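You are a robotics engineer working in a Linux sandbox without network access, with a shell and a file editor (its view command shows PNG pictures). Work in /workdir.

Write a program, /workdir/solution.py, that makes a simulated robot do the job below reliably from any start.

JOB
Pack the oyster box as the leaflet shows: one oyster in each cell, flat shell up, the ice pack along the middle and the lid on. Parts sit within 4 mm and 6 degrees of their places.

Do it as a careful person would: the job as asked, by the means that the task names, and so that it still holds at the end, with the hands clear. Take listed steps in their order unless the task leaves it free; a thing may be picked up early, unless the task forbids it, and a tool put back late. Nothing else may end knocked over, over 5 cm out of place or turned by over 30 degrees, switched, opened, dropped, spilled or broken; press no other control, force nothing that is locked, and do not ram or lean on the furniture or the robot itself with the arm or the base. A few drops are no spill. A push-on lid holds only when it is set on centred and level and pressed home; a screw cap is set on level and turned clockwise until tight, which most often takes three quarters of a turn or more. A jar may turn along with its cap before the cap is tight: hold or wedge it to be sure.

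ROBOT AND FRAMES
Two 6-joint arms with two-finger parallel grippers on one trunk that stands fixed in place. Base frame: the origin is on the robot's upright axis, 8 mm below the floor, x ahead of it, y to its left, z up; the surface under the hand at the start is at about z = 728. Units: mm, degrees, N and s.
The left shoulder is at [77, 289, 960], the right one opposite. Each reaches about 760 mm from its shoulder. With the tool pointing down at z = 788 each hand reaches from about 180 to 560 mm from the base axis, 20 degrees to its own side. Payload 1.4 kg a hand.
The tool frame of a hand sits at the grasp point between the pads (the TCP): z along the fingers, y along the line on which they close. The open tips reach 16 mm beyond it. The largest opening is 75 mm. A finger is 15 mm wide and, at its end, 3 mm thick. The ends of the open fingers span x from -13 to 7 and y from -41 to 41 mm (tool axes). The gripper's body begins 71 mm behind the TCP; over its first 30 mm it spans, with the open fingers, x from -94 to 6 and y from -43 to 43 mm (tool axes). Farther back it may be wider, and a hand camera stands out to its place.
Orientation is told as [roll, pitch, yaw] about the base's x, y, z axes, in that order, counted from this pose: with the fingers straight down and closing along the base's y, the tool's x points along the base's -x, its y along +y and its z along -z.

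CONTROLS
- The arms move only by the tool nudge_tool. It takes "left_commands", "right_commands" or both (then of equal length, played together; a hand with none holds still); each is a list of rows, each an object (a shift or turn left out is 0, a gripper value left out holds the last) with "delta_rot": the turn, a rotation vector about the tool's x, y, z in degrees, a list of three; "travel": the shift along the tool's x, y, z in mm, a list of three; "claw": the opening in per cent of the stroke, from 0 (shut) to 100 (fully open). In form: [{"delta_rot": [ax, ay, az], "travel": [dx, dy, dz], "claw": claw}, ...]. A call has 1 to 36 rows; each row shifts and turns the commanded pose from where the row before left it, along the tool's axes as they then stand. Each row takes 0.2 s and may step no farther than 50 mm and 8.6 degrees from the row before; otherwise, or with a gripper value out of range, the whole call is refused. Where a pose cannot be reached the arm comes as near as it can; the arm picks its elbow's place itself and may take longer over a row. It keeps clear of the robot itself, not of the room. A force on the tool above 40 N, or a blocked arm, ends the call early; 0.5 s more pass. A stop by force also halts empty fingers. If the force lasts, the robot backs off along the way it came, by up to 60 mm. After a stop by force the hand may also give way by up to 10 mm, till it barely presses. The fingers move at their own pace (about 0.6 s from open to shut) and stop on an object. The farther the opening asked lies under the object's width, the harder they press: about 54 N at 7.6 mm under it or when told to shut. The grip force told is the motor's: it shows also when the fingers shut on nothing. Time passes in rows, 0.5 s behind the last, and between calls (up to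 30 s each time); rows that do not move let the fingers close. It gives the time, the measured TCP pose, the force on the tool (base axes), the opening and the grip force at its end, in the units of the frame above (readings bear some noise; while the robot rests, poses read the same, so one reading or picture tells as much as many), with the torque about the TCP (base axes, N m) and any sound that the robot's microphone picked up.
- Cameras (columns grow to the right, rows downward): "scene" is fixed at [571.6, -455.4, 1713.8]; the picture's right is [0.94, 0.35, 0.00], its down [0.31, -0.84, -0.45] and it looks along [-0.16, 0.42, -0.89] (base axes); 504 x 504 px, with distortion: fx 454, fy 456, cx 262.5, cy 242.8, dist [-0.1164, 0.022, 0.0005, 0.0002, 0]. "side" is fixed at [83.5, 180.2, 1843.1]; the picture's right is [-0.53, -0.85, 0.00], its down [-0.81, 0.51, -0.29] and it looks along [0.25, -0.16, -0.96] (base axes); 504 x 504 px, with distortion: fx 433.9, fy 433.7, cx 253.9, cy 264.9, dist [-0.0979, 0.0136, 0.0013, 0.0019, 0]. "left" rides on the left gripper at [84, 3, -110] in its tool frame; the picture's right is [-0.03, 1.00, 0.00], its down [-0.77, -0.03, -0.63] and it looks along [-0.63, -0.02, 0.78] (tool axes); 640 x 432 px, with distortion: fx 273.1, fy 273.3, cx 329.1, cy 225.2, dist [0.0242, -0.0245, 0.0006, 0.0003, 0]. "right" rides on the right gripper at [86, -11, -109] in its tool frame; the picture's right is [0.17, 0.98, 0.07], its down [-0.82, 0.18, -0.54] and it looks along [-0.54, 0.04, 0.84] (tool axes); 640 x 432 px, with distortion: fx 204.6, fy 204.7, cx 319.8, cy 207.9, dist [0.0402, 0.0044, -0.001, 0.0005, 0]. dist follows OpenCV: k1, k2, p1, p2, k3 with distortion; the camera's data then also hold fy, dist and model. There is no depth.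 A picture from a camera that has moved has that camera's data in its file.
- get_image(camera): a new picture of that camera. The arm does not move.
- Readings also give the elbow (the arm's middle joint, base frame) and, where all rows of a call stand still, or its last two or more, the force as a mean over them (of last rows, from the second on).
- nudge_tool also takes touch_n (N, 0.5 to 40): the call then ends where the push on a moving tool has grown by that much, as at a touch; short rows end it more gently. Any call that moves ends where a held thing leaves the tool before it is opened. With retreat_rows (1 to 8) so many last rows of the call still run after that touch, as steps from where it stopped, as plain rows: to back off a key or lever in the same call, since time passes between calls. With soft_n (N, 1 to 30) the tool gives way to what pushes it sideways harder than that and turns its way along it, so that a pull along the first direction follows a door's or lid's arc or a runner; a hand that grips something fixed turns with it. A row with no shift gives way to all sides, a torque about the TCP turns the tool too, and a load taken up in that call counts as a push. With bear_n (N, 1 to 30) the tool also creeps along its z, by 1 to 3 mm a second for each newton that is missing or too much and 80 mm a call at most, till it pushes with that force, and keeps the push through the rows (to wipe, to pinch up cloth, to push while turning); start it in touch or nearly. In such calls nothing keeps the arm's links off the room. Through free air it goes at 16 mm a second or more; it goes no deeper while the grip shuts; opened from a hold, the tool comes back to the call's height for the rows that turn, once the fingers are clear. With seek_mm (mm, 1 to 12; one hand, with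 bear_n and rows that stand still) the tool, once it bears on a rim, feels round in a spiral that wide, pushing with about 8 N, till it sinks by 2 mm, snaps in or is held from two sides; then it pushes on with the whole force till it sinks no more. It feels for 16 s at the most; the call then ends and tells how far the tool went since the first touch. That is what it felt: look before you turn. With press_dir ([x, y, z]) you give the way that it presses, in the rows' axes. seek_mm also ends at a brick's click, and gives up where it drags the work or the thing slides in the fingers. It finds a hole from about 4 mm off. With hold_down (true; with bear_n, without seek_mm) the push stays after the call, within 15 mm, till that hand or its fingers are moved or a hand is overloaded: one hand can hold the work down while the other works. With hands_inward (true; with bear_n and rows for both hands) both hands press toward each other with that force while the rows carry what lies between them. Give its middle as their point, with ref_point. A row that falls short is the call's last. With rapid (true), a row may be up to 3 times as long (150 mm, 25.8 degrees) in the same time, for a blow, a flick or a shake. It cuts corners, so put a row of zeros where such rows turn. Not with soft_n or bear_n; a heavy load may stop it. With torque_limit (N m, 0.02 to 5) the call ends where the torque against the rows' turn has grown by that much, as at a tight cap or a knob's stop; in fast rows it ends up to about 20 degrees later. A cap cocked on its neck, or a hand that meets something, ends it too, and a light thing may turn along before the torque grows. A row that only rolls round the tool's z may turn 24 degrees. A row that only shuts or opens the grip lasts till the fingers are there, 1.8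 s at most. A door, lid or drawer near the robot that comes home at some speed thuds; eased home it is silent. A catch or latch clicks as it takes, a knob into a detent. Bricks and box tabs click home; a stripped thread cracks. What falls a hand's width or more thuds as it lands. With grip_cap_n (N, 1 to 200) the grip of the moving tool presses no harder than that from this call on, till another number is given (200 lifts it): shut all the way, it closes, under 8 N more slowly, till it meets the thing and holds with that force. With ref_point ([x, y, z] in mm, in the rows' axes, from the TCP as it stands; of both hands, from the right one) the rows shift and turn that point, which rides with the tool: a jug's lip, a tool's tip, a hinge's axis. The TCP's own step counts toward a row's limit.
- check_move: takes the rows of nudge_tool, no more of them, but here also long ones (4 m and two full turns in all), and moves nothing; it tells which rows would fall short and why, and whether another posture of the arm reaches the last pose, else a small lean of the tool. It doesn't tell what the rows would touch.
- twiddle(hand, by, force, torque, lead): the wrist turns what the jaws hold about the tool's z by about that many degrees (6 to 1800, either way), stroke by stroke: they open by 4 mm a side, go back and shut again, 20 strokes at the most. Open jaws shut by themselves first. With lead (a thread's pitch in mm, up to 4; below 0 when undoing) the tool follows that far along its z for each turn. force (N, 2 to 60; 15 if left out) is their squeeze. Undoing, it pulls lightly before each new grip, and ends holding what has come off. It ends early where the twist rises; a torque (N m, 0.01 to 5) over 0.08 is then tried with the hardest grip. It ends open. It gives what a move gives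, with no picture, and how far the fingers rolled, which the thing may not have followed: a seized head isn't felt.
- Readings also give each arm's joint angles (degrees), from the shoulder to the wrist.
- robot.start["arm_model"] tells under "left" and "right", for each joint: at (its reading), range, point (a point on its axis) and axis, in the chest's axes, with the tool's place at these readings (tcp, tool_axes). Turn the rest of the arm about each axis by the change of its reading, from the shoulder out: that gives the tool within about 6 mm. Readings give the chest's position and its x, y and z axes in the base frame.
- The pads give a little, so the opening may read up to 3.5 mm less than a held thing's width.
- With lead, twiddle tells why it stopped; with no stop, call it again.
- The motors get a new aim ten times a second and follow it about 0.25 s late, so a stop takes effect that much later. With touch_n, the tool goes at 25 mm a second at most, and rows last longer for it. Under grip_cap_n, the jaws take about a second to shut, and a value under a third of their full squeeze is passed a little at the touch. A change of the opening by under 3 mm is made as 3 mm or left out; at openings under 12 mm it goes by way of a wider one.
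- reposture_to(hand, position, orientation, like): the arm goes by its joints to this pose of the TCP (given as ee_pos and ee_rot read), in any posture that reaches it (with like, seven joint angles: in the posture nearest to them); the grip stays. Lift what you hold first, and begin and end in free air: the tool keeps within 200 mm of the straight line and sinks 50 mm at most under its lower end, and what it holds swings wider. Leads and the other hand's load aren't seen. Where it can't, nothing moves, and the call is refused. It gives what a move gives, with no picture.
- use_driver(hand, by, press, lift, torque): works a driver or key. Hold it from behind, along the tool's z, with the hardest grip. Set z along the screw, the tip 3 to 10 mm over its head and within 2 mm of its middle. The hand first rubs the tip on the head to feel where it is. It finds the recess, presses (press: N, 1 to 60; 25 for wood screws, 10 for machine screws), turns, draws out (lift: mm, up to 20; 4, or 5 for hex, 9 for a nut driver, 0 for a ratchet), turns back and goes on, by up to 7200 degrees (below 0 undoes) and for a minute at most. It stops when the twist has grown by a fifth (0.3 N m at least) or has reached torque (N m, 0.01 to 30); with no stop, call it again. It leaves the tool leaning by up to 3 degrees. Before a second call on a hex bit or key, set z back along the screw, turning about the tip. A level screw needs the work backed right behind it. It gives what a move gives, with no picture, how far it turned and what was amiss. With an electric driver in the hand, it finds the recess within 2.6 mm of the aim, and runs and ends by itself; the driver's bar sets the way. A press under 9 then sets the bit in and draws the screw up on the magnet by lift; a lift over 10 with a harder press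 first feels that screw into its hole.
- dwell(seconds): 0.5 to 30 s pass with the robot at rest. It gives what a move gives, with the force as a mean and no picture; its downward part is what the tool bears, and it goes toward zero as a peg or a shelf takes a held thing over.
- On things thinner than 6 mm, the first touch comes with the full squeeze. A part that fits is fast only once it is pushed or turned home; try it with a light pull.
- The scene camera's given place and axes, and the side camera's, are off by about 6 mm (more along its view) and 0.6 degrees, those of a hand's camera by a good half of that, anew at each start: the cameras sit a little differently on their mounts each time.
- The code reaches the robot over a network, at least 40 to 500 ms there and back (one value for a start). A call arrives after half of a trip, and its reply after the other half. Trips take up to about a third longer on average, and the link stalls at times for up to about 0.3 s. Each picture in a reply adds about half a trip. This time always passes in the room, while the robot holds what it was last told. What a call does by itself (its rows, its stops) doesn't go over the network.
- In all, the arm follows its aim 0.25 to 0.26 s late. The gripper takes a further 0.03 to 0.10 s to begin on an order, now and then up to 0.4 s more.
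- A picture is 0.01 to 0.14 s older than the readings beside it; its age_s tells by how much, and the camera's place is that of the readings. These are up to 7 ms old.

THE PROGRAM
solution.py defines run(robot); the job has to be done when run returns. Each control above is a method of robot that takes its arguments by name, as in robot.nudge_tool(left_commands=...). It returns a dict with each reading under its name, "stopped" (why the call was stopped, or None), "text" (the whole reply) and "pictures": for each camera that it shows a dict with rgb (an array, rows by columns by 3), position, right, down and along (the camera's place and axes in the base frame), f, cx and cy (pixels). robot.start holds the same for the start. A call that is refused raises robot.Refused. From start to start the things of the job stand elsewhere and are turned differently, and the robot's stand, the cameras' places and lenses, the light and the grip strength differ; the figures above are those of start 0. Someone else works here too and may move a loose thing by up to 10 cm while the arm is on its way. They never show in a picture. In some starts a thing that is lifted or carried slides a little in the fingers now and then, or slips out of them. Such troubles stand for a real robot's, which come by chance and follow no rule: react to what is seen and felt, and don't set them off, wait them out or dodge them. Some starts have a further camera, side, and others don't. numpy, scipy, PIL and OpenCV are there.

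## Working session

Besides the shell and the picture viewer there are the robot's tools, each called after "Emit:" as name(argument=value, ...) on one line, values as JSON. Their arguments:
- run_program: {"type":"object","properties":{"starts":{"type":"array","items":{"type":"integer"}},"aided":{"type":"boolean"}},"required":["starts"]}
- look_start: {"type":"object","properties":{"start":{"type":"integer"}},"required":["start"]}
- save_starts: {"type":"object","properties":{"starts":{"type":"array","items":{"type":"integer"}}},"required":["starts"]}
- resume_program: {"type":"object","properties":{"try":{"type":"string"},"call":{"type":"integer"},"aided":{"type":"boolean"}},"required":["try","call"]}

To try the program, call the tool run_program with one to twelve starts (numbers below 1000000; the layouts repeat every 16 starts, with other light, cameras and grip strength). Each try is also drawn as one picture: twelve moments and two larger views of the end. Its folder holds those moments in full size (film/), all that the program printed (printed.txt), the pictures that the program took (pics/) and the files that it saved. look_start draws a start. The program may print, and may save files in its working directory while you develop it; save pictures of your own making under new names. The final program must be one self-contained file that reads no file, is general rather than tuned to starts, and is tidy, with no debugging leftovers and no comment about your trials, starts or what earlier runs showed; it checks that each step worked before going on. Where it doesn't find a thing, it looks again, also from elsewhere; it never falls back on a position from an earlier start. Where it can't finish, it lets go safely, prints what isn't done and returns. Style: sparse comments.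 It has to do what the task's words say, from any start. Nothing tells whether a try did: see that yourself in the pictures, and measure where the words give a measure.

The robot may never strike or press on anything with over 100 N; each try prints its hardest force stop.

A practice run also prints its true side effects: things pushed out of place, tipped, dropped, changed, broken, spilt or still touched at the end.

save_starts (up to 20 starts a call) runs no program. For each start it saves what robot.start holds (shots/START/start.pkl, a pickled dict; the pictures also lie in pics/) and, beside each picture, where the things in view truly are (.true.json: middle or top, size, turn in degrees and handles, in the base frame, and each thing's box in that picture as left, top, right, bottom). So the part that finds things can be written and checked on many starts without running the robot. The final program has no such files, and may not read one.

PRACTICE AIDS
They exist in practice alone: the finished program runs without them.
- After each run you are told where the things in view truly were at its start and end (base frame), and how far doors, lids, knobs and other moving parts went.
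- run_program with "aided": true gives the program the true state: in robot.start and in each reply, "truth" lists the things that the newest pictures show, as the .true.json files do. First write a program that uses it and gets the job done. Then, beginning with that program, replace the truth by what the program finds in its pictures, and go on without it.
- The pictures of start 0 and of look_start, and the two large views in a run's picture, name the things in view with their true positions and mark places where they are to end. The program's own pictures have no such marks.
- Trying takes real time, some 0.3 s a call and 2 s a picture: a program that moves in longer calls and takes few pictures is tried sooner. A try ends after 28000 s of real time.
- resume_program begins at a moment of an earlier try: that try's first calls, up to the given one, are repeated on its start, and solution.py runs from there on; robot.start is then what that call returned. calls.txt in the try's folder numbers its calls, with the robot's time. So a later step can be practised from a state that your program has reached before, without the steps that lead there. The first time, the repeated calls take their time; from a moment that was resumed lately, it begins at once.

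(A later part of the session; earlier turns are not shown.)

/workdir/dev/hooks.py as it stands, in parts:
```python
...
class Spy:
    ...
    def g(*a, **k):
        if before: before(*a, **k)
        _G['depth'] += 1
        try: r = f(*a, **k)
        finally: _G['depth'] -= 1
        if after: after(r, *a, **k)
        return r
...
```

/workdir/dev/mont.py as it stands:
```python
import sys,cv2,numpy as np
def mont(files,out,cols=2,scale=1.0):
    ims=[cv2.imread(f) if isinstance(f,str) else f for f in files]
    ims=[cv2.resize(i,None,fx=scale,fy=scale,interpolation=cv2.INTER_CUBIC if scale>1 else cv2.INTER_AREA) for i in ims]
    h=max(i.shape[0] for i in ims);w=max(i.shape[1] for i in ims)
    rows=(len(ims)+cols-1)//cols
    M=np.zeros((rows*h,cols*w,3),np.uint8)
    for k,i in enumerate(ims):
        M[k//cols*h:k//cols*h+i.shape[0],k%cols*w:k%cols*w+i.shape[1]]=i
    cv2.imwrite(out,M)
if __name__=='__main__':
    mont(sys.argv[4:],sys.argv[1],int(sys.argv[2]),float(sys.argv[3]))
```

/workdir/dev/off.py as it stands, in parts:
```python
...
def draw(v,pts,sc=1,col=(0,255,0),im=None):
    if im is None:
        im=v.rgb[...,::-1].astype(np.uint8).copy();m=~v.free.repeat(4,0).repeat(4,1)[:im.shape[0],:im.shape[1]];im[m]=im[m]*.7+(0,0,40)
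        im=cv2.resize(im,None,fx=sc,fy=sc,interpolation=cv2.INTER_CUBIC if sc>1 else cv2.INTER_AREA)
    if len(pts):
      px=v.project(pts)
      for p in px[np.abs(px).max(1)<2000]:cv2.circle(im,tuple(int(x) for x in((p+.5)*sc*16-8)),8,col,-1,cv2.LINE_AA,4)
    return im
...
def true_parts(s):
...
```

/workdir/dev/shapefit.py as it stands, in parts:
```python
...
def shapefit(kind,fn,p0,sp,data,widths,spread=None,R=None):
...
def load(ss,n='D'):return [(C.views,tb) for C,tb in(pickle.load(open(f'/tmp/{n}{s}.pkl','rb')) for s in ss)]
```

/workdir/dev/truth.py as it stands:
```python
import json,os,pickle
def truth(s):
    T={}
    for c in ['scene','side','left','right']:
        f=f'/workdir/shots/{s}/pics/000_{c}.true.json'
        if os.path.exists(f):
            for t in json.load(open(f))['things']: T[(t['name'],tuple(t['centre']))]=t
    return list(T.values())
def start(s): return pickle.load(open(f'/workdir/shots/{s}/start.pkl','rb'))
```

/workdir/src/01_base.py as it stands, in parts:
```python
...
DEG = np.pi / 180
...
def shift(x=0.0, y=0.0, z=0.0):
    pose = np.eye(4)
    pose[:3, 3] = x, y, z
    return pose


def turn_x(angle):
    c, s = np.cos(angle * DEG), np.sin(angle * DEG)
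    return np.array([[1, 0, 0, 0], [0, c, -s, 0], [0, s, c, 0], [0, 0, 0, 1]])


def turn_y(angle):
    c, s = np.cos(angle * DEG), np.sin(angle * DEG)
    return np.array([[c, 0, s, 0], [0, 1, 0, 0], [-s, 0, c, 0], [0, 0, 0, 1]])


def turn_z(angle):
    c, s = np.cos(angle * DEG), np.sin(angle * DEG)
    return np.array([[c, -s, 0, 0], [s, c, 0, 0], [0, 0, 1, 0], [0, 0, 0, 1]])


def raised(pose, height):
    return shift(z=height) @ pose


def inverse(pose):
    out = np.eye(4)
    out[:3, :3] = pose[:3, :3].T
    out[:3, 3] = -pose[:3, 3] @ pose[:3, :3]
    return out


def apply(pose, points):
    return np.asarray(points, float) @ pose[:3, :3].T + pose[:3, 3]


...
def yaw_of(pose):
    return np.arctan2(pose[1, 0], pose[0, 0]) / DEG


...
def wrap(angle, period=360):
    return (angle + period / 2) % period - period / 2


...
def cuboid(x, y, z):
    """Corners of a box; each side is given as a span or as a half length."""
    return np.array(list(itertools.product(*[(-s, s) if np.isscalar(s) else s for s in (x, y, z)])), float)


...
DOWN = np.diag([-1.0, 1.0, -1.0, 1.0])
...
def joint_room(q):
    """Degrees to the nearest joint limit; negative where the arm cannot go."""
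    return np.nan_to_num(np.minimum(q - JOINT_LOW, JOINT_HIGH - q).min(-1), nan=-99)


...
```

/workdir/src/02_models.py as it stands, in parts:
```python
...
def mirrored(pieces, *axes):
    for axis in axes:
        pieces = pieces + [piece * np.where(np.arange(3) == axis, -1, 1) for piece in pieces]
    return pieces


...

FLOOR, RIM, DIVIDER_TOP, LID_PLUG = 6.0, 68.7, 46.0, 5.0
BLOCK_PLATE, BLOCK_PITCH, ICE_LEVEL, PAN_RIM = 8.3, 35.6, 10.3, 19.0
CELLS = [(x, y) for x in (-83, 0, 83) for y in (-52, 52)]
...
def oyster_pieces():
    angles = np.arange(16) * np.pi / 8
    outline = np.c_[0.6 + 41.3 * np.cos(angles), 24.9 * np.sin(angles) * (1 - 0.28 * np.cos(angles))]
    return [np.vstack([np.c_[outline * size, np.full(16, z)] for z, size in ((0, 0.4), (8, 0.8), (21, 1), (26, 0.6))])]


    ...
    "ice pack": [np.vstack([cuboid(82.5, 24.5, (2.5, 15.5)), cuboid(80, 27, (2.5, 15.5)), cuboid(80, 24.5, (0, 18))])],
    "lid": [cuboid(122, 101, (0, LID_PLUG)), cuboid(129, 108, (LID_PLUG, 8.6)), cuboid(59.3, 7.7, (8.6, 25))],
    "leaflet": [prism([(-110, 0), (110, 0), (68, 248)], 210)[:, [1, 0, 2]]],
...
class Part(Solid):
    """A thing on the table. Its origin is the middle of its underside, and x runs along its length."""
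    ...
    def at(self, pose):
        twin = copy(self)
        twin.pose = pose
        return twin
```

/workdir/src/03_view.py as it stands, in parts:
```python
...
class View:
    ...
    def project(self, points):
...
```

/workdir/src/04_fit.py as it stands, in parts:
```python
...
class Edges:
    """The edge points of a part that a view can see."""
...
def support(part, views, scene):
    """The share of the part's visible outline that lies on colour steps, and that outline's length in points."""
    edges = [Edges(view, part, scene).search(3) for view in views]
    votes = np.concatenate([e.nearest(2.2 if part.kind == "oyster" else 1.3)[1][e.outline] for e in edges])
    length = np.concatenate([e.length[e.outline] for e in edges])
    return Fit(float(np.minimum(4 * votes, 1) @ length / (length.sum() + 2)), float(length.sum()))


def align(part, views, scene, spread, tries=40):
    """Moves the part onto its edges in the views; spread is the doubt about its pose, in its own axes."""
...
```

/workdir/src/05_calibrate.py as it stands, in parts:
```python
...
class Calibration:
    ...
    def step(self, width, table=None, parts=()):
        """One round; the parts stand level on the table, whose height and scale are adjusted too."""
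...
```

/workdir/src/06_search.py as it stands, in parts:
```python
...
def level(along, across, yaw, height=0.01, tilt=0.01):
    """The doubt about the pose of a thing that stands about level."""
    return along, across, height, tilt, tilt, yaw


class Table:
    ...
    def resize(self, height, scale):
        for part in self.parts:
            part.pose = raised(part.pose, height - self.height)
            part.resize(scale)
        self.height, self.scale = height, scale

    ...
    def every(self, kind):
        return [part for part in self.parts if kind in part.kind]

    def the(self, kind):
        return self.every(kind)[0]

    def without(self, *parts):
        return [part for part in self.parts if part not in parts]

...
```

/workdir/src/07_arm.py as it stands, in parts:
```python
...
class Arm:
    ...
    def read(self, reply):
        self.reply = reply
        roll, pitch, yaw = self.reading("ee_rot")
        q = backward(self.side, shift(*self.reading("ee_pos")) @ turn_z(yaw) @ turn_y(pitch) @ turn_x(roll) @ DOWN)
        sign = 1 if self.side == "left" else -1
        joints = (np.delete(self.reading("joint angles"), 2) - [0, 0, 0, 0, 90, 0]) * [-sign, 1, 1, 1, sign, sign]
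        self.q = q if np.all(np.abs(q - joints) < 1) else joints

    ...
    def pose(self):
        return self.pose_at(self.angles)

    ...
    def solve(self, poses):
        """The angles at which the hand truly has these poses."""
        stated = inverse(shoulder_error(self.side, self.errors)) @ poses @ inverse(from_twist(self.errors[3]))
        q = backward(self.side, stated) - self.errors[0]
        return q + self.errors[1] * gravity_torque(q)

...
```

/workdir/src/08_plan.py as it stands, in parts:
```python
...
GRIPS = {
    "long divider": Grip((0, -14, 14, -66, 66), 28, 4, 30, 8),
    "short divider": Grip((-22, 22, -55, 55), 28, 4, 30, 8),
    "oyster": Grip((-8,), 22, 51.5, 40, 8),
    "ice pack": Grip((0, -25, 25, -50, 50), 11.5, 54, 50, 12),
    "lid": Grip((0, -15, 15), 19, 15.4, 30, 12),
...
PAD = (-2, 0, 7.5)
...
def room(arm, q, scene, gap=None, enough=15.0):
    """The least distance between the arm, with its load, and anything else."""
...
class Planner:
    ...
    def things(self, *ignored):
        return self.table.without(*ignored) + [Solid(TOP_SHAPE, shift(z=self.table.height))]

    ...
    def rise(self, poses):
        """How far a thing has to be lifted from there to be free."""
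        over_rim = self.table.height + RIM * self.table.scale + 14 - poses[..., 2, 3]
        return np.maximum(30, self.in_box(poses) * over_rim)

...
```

View /workdir/v/a.png

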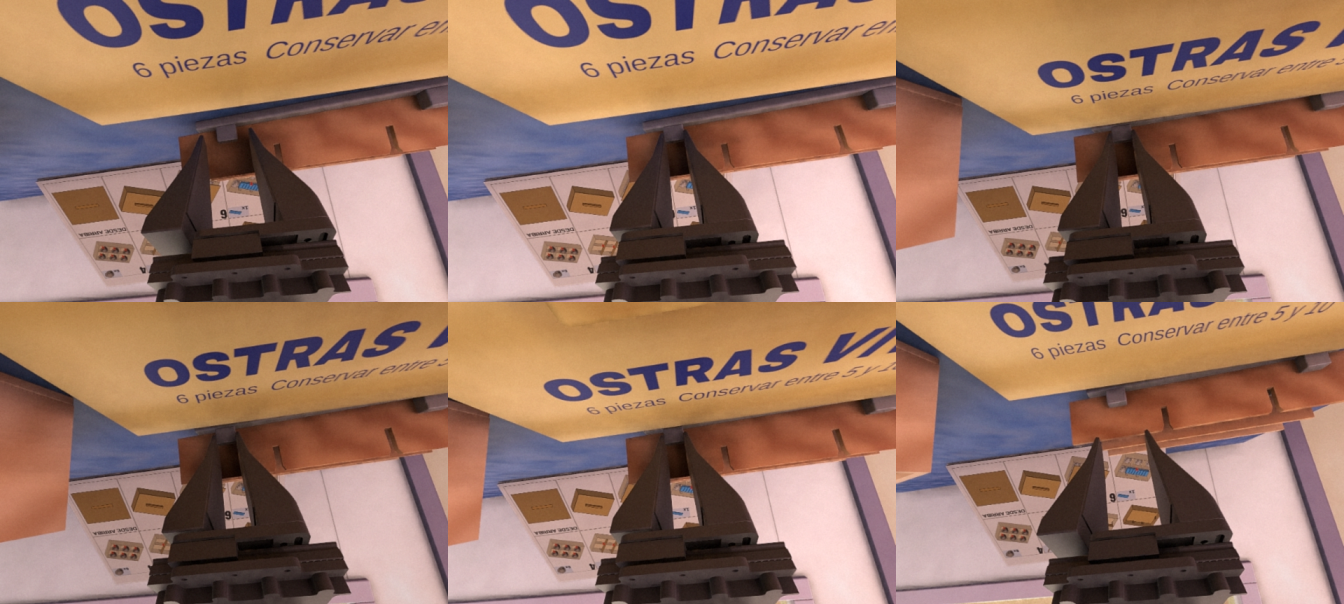

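```bash
cd /workdir/dev && export OMP_NUM_THREADS=1 OPENBLAS_NUM_THREADS=1 && cat > t_plan2.py <<'E'
from off import *
def desc(g):
    z=g[:3,2];return 'x%.0f p%.0f r%.0f'%(apply(g,PAD)[0],np.arcsin(g[2,0])/DEG,np.arcsin(g[2,1])/DEG)
def G(kind,k,xs,ps,rs):
    h=GRIPS[kind].height
    return np.array([shift(x*k,0,h*k+.05*abs(p))@turn_x(r)@turn_z(w)@turn_y(p)@DOWN@inverse(shift(*PAD)) for x in xs for p in ps for r in rs for w in(0,180)])
for s,kind in[(17,'oyster'),(26,'oyster'),(27,'oyster'),(18,'ice pack'),(20,'ice pack'),(23,'ice pack')]:
    C,tb=pickle.load(open(f'/tmp/G{s}.pkl','rb'));pl=Planner(C.arms,tb);k=tb.scale;box=tb.the('box')
    for a in C.arms:a.q=a.aim=a.home
    tb.the('long').pose=box.pose@shift(z=6*k)
    for p,x in zip(tb.every('short'),(-41,41)):p.pose=box.pose@shift(x*k,0,6*k)@turn_z(90)
    p=tb.the(kind)
    if kind=='oyster':g=G(kind,k,[-8],range(-40,41,5),range(-16,17,4));X=[box.pose@shift(x*k,y*k,6*k)@turn_z(w) for x,y in CELLS for w in(90,-90)]
    else:g=G(kind,k,[-50,-25,0,25,50],range(-50,51,5),range(-18,19,6));X=[p.pose,box.pose@shift(z=46*k)]
    print(s)
    for x in X:
        R=[]
        for a in C.arms:
            q=a.solve(x@g);q2=a.solve(raised(x,pl.rise(x))@g)
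            for i in np.flatnonzero(joint_room(q)>1):R.append((a,i,q[i],joint_room(q2[i])>2))
        if len(R)>130:continue
        R=sorted([(round(room(a,q,pl.things(p),GRIPS[kind].width*k+6,6),1),a.side[0],desc(g[i]),int(ok)) for a,i,q,ok in R])[::-1]
        print('  ',x[:2,3].round(),len(R),*['%s %s %s %s;'%r for r in R[:7]])
E
python3 t_plan2.py
```

```text
17
   [554.  31.] 112 -0.6 l x-8 p-15 r8 0; -1.0 l x-8 p-20 r4 0; -1.1 l x-8 p-25 r8 1; -1.1 l x-8 p-20 r8 1; -1.5 r x-8 p-30 r-8 0; -1.6 l x-8 p-25 r4 1; -1.9 l x-8 p-30 r8 1;
   [554.  31.] 101 -0.5 l x-8 p-15 r8 1; -0.5 l x-8 p-10 r8 0; -0.6 l x-8 p-15 r4 0; -0.9 l x-8 p-20 r4 0; -1.0 l x-8 p-20 r8 1; -1.3 l x-8 p-25 r8 1; -1.5 l x-8 p-25 r4 1;
26
   [575.  81.] 66 -0.6 l x-7 p-10 r8 0; -1.0 l x-7 p-15 r8 0; -1.1 l x-7 p-20 r8 0; -1.5 l x-7 p-25 r8 0; -1.8 l x-7 p-30 r8 0; -2.5 l x-7 p-35 r8 0; -2.8 l x-7 p0 r12 1;
   [575.  81.] 66 -0.5 l x-7 p0 r-8 0; -0.9 l x-7 p-20 r8 0; -0.9 l x-7 p-15 r8 0; -1.2 l x-7 p5 r-8 0; -1.5 l x-7 p-25 r8 0; -1.6 l x-7 p-30 r8 0; -2.4 l x-7 p-35 r8 0;
   [550. -13.] 71 -0.9 r x-7 p-20 r-8 1; -1.2 r x-7 p-20 r-4 0; -1.5 r x-7 p-25 r-8 1; -1.5 r x-7 p-25 r-4 1; -1.6 r x-7 p-30 r-8 1; -2.4 r x-7 p-35 r-8 1; -2.6 r x-7 p-40 r-8 1;
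   [550. -13.] 73 -1.0 r x-7 p-20 r-4 1; -1.0 r x-7 p-15 r-8 0; -1.1 r x-7 p-20 r-8 1; -1.5 r x-7 p-25 r-4 1; -1.6 r x-7 p-25 r-8 1; -1.8 r x-7 p-30 r-8 1; -2.5 r x-7 p-35 r-8 1;
27
   [548.  -5.] 66 -0.9 l x-8 p-20 r-8 0; -1.5 r x-8 p-30 r-8 0; -1.5 l x-8 p-30 r-8 1; -1.5 l x-8 p-25 r-8 1; -1.5 l x-8 p-25 r-4 1; -2.3 r x-8 p-30 r-4 1; -2.3 l x-8 p-30 r-4 1;
   [548.  -5.] 77 -0.8 l x-8 p-20 r-8 1; -0.8 l x-8 p-15 r-8 0; -1.1 l x-8 p-20 r-4 0; -1.4 r x-8 p-25 r-8 0; -1.4 l x-8 p-25 r-4 1; -1.5 r x-8 p-25 r-4 0; -1.5 l x-8 p-25 r-8 1;
   [537.  79.] 71 2.6 l x-8 p-15 r0 1; 2.6 l x-8 p-10 r0 0; 2.2 l x-8 p-20 r0 1; 2.0 l x-8 p-25 r0 1; 1.7 l x-8 p-30 r0 1; 1.1 l x-8 p-10 r-4 0; 0.7 l x-8 p-20 r4 1;
   [537.  79.] 85 2.6 l x-8 p-15 r0 1; 2.6 l x-8 p-10 r0 1; 2.3 l x-8 p-20 r0 1; 2.1 l x-8 p-25 r0 1; 1.2 l x-8 p-5 r-4 0; 0.9 l x-8 p-10 r4 0; 0.9 l x-8 p-10 r-4 1;
   [526. 163.] 77 0.0 l x-8 p-5 r4 1; -0.3 l x-8 p-5 r8 0; -0.3 l x-8 p-10 r4 1; -0.4 l x-8 p-15 r4 1; -0.4 l x-8 p-10 r8 1; -0.7 l x-8 p-15 r8 1; -0.8 l x-8 p-20 r8 1;
   [526. 163.] 85 0.2 l x-8 p0 r4 0; 0.1 l x-8 p-5 r4 1; -0.2 l x-8 p0 r8 0; -0.3 l x-8 p-5 r8 1; -0.3 l x-8 p-10 r8 1; -0.3 l x-8 p-10 r4 1; -0.4 l x-8 p-15 r4 1;
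18
   [ 702. -210.] 30 0.1 r x-49 p-45 r-6 1; -3.0 r x-49 p-50 r-6 1; -3.0 r x-25 p-50 r-6 1; -3.1 r x0 p-44 r-12 1; -3.1 r x-49 p-44 r-12 1; -3.1 r x-25 p-44 r-12 1; -3.3 r x-49 p-39 r-12 1;
20
   [ 732. -122.] 9 -5.4 r x50 p-44 r12 1; -6.0 r x25 p-42 r18 1; -6.9 r x50 p-38 r18 1; -7.1 r x50 p-42 r18 1; -11.7 r x25 p-47 r18 1; -12.1 r x25 p-49 r12 1; -13.2 r x50 p-50 r6 1;
23
   [743. -48.] 11 -2.7 r x-53 p-44 r-12 1; -2.8 r x-53 p-45 r-6 1; -5.9 r x-53 p-42 r-18 1; -8.5 r x-53 p-49 r-12 1; -8.5 r x-53 p-47 r-18 1; -9.6 r x-53 p-50 r-6 1; -10.5 r x-53 p-50 r0 1;
```

```bash
cd /workdir/dev && export OMP_NUM_THREADS=1 OPENBLAS_NUM_THREADS=1 && cat >> off.py <<'E'
class Un(pickle.Unpickler):
    def find_class(s,m,n):return globals()[n] if m=='sol_dev' else super().find_class(m,n)
def rundir(r):return sorted(glob.glob(f'/workdir/runs/{r}' if '_' in str(r) else f'/workdir/runs/*_start{r}'))[-1]
def ck(r,n=None):
    n=n or min(int(f.split('_')[-1][:-4]) for f in glob.glob(rundir(r)+'/ck_*'));j=Un(open(f'{rundir(r)}/ck_{n}.pkl','rb')).load();j.table.resize(j.table.height,j.table.scale);return j
def stream(r,name):
    f=open(f'{rundir(r)}/{name}.pkl','rb')
    while True:
        try:yield Un(f).load()
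        except EOFError:return
def aligns(r):
    for n,k,kind,a,b,V,sc,sp in stream(r,'aligns'):
        for v in V:v.rgb=cv2.imdecode(v.rgb,1)[...,::-1].copy()
        yield n,Part(kind,k,a),Part(kind,k,b),V,[Part(x,k,p) for x,p in sc],sp
E
python3 - <<'E'
from off import *
j=ck('010_start27');tb=j.table;T=true_parts(27)
for p in tb.parts[:8]:
    if p.kind in T:X=min(T[p.kind],key=lambda X:np.linalg.norm(X[:3,3]-p.pose[:3,3]));print(p.kind,p.pose[:3,3]-X[:3,3],wrap(yaw_of(p.pose)-yaw_of(X),180),support(p,j.views,tb.parts))
print(tb.the('block').pose[:3,3])
P=tb.parts[4:8];ims=[]
for v in j.views[24:27]+[j.views[8]]:
    print(v.eye);px=v.project(apply(P[3].pose,P[3].shape.corners));c=px.mean(0);sc=3
    im=draw(v,np.vstack([Edges(v,p,tb.parts).points for p in P]),sc);ims.append(cv2.getRectSubPix(im,(700,480),tuple(c*sc)))
mont(ims,'/workdir/v/a.png',2)
E
```

```text
lid [-5.44 -0.48  2.11] 0.4122153572418483 Fit(share=0.9659211950629024, length=1865.89920834753)
box [-3.1  -0.35  2.08] 0.29389343838812465 Fit(share=0.9633311899228876, length=5071.057596018399)
ice pack [-0.77  0.73  2.11] 0.6029702393295793 Fit(share=0.961913061359277, length=494.3710118503885)
long divider [-8.8   1.81  1.55] 1.2957400299020065 Fit(share=0.8172724629766518, length=1318.5732828643668)
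short divider [-9.04 -1.79  1.55] 0.5098131419278502 Fit(share=0.7574036900019719, length=850.8472737851741)
short divider [-9.83  1.39  1.55] 0.8925589301816785 Fit(share=0.8053249887248982, length=740.6326254005078)
[728.26 346.92 730.11]
[526.62 336.24 867.83]
[700.   193.08 902.53]
[573.38 203.82 919.22]
[326.68 382.32 960.41]
```

View /workdir/v/a.png

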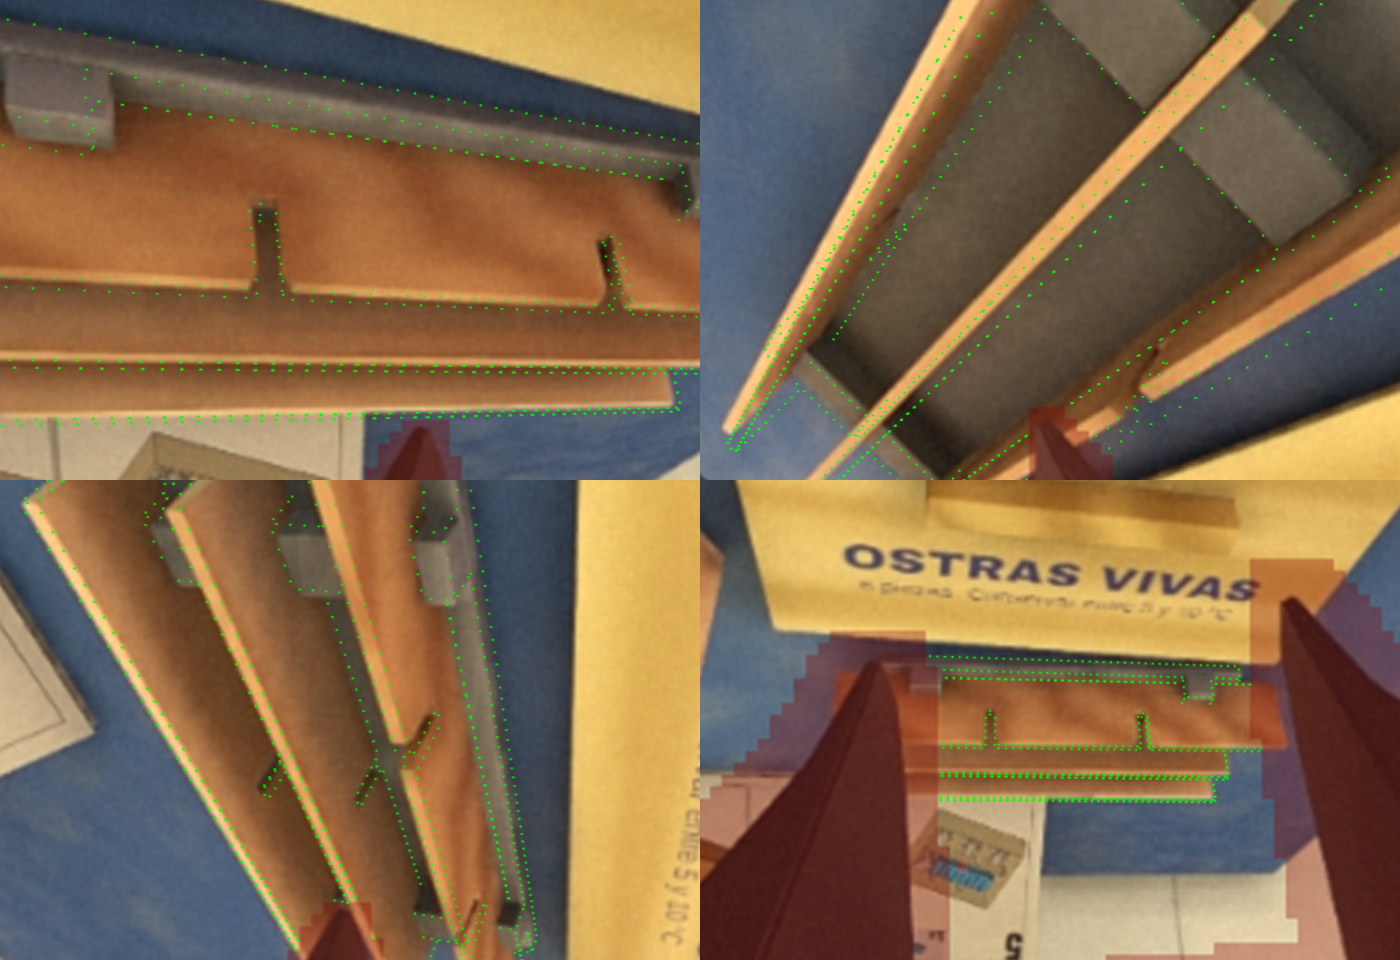

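```bash
cd /workdir/dev && export OMP_NUM_THREADS=1 OPENBLAS_NUM_THREADS=1 && cat > t_z.py <<'E'
from off import *
for s in sys.argv[1:]:
    if '_' in s:j=ck(s);tb=j.table;V=j.views;s=int(s[9:])
    else:s=int(s);C,tb=pickle.load(open(f'/tmp/G{s}.pkl','rb'));V=C.views
    T=true_parts(s);print(s,'h %.1f'%(tb.height-T['box'][0][2,3]),end=' ')
    for p in tb.parts[:8]:
        o=p.pose;q=p.at(o);f=align(q,V,tb.without(p),(2,2,2,.5,.5,.5),40);print(p.kind[:2],'%.1f'%(q.pose[2,3]-o[2,3]),end=' ')
        if p.kind in('lid','box'):print('(%.1f %.1f)'%tuple(q.pose[:2,2]/DEG),end=' ')
    print(flush=True)
E
(python3 t_z.py 010_start24 16 17 19 20 21 22 23 > /tmp/a.txt &  python3 t_z.py 010_start27 24 25 27 28 29 30 31 > /tmp/b.txt; wait); cat /tmp/a.txt /tmp/b.txt
```

```text
24 h 2.4 li 0.2 (-0.1 0.3) bo -0.2 (-0.1 0.2) ic -0.3 le 2.7 lo -3.3 sh -3.2 sh -2.9 bl -2.5 
16 h 2.9 li 0.3 (0.0 0.3) bo -0.3 (0.0 0.2) ic 0.1 le 1.5 lo -3.1 sh -3.2 sh -2.7 bl -2.7 
17 h 0.7 li 0.5 (-0.0 0.3) bo -0.2 (-0.1 0.1) ic 0.1 le 3.5 lo -3.0 sh -3.2 sh -2.6 bl -2.6 
19 h 5.5 li 0.3 (-0.2 0.3) bo -0.1 (-0.0 0.1) ic 0.0 le 2.8 lo -4.1 sh -3.4 sh -3.4 bl -2.8 
20 h -1.9 li 0.3 (-0.0 0.4) bo -0.2 (0.0 0.1) ic 0.1 le 3.1 lo -3.5 sh -3.4 sh -2.9 bl -1.3 
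21 h 1.7 li 0.7 (-0.1 0.1) bo -0.0 (-0.1 0.1) ic 0.0 le 1.9 lo -1.6 sh -1.8 sh -1.8 bl -1.7 
22 h 1.5 li 0.4 (-0.2 0.3) bo -0.1 (-0.1 0.1) ic 0.4 le 3.8 lo -2.1 sh -1.8 sh -1.7 bl -2.5 
23 h -0.9 li 0.5 (-0.1 0.4) bo -0.1 (-0.1 0.1) ic 0.0 le 4.6 lo -2.7 sh -2.8 sh -2.4 bl -1.6 
27 h 2.1 li 0.3 (0.0 0.2) bo -0.2 (-0.0 0.2) ic -0.0 le 0.8 lo -3.5 sh -3.6 sh -3.7 bl -4.0 
24 h 2.1 li 0.3 (-0.2 0.4) bo -0.2 (-0.1 0.2) ic -0.3 le 3.3 lo -2.7 sh -2.6 sh -2.2 bl -1.3 
25 h 3.3 li 0.6 (-0.2 0.4) bo -0.2 (-0.1 0.2) ic 0.1 le 1.6 lo -3.4 sh -3.6 sh -3.6 bl -2.4 
27 h 2.8 li 0.6 (0.0 0.3) bo -0.2 (0.0 0.1) ic -0.1 le 1.7 lo 5.3 sh -1.8 sh -2.5 bl -3.8 
28 h 4.3 li 0.4 (-0.3 0.3) bo -0.1 (-0.1 0.1) ic 0.2 le 3.9 lo -2.9 sh -2.4 sh 0.3 bl -2.1 
29 h 4.1 li 0.4 (-0.4 0.4) bo -0.1 (-0.0 0.1) ic 0.1 le 3.9 lo -2.9 sh -2.8 sh -2.3 bl -3.1 
30 h -1.3 li 0.6 (-0.0 0.3) bo -0.2 (-0.0 0.2) ic 0.1 le 3.2 lo -3.1 sh -3.3 sh -3.1 bl -2.7 
31 h 6.1 li 0.4 (-0.2 0.4) bo -0.1 (-0.1 0.1) ic 0.2 le 3.4 lo -2.3 sh -1.6 sh -1.9 bl -2.7 
```

```bash
cd /workdir/dev && export OMP_NUM_THREADS=1 OPENBLAS_NUM_THREADS=1 && python3 - <<'E'
p='../src/02_models.py';s=open(p).read()
s=s.replace("6.0, 68.7, 46.0, 5.0","6.0, 69.0, 46.0, 8.0").replace("(LID_PLUG, 8.6)), cuboid(59.3, 7.7, (8.6, 25))","(LID_PLUG, 12)), cuboid(59.3, 7.7, (12, 29))")
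open(p,'w').write(s)
E
cat > t_z2.py <<'E'
from off import *
for s in map(int,sys.argv[1:]):
    C,tb=pickle.load(open(f'/tmp/G{s}.pkl','rb'));V=C.views;tb.resize(tb.height,tb.scale)
    for w in(4,3,3,2,2,1.5,1):C.step(w,tb,tb.parts[:3])
    for p in tb.parts[4:8]*2:align(p,V,tb.parts,level(4,3,1))
    for w in(1.5,1,.7):C.step(w,tb,tb.parts[:3]+tb.parts[4:8])
    T=true_parts(s);print(s,'h %.1f k %.3f'%(tb.height-T['box'][0][2,3],tb.scale/T['k']),end=' ')
    for p in tb.parts[:10]:
        o=p.pose;q=p.at(o);f=align(q,V,tb.without(p),(2,2,2,.5,.5,.5),40);print(p.kind[:2],'%.1f'%(q.pose[2,3]-o[2,3]),end=' ')
        if p.kind in('lid','box'):print('(%.1f %.1f)'%tuple(q.pose[:2,2]/DEG),end=' ')
    print(flush=True);pickle.dump((C,tb),open(f'/tmp/G{s}.pkl','wb'))
E
(python3 t_z2.py 16 19 22 23 > /tmp/a.txt &  python3 t_z2.py 24 25 29 31 > /tmp/b.txt; wait); cat /tmp/a.txt /tmp/b.txt
```

```text
16 h 2.6 k 1.001 li -0.1 (-0.0 -0.0) bo 0.1 (-0.0 -0.1) ic -0.6 le 2.1 lo -0.3 sh -0.3 sh 0.1 bl -0.3 oy -0.2 oy -0.1 
19 h 3.9 k 1.002 li -0.0 (-0.2 0.0) bo 0.0 (-0.0 -0.1) ic -0.3 le 1.6 lo -0.5 sh -0.3 sh -0.4 bl -0.0 oy -0.1 oy -0.1 
22 h 2.2 k 1.003 li -0.0 (-0.1 0.0) bo 0.1 (-0.1 -0.0) ic -0.2 le 4.2 lo -0.1 sh -0.1 sh 0.2 bl -0.3 oy -0.6 oy -1.0 
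23 h -1.2 k 1.006 li -0.2 (-0.1 0.0) bo 0.0 (-0.0 -0.0) ic -0.3 le 1.8 lo -0.2 sh -0.2 sh 0.2 bl 0.7 oy 1.0 oy 0.7 
24 h 2.6 k 1.000 li -0.1 (-0.0 0.0) bo 0.1 (-0.0 -0.0) ic -0.8 le 4.0 lo -0.2 sh -0.3 sh 0.1 bl 0.5 oy -1.4 oy -1.3 
25 h 3.0 k 1.002 li 0.0 (-0.1 0.0) bo 0.1 (-0.0 -0.1) ic -0.2 le 1.7 lo -0.2 sh -0.3 sh 0.0 bl 0.5 oy -1.5 oy -1.0 
29 h 3.4 k 0.998 li -0.0 (-0.3 0.1) bo 0.0 (-0.0 -0.0) ic -0.3 le 1.7 lo 0.0 sh -0.1 sh 0.1 bl -0.7 oy -1.3 oy -1.3 
31 h 5.2 k 1.002 li -0.1 (-0.1 0.1) bo 0.1 (-0.0 -0.1) ic -0.1 le 3.9 lo -0.1 sh 0.7 sh 0.4 bl -0.7 oy -0.8 oy -2.3 
```

```bash
cd /workdir/dev && export OMP_NUM_THREADS=1 OPENBLAS_NUM_THREADS=1 && sed -i 's/(21, 1), (26, 0.6)/(20, 1), (26, 0.6)/' ../src/02_models.py && cat > t_s.py <<'E'
from shapefit import *
data=load([16,19,22,24,25,31],'G')
lid=lambda p:[cuboid(p[0],p[1],(0,p[2])),cuboid(p[3],p[4],(p[2],p[5])),cuboid(p[6],p[7],(p[5],p[8]))]
shapefit('lid',lid,[122,101,8,129,108,12,59.3,7.7,29],2,data,(1.2,1,.7,.7))
blk=lambda p:[cuboid(p[0],p[1],(0,p[2]))]+mirrored([cuboid((p[3],p[4]),y,(p[2],p[5])) for y in((p[6],p[7]),(p[8],p[9]))],0,1)
shapefit('block',blk,[100,47,8.3,67,83,21,3,32.6,38.6,46.9],2,data,(1.2,1,.7,.7))
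pk=lambda p:[np.vstack([cuboid(p[0],p[1]-2.5,(2.5,p[2]-2.5)),cuboid(p[0]-2.5,p[1],(2.5,p[2]-2.5)),cuboid(p[0]-2.5,p[1]-2.5,(0,p[2]))])]
shapefit('ice pack',pk,[82.5,27,18],2,data,(1.2,1,.7,.7))
ims=[]
for n,a,b,V,sc,sp in aligns('010_start24'):
    if n in(1,3,5,7,11,18):
        for v in V:ims.append(draw(v,np.vstack([Edges(v,p,sc+[b]).points for p in[b,sc[1]]]),.7))
mont(ims[:9],'/workdir/v/a.png',3)
E
python3 t_s.py
```

```text
1.2 [122.   101.     8.73 129.11 108.11  11.78  59.46   7.67  28.73] 0.9784886249011215
1 [122.21 101.     8.76 129.12 108.13  11.75  59.51   7.67  28.67] 0.9777910008267993
0.7 [122.22 101.     8.76 129.13 108.13  11.74  59.54   7.67  28.66] 0.9774829898030357
0.7 [122.22 101.     8.75 129.13 108.13  11.74  59.55   7.67  28.66] 0.9774590292229218
1.2 [99.61 46.85  8.15 66.99 83.05 20.44  3.15 32.66 38.91 46.99] 0.9518477210269273
1 [99.51 46.74  8.01 66.96 83.04 20.28  3.21 32.72 39.23 47.13] 0.9341101409920561
0.7 [99.52 46.68  7.92 66.94 83.04 20.26  3.25 32.77 39.45 47.2 ] 0.9384858741806741
0.7 [99.52 46.63  7.86 66.93 83.04 20.26  3.26 32.79 39.55 47.27] 0.9413181762319668
1.2 [82.25 26.94 18.07] 0.9737814866836971
1 [82.22 26.93 18.08] 0.974459831404098
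0.7 [82.24 26.94 18.06] 0.9744708632484551
0.7 [82.24 26.94 18.05] 0.9744144703146422
```

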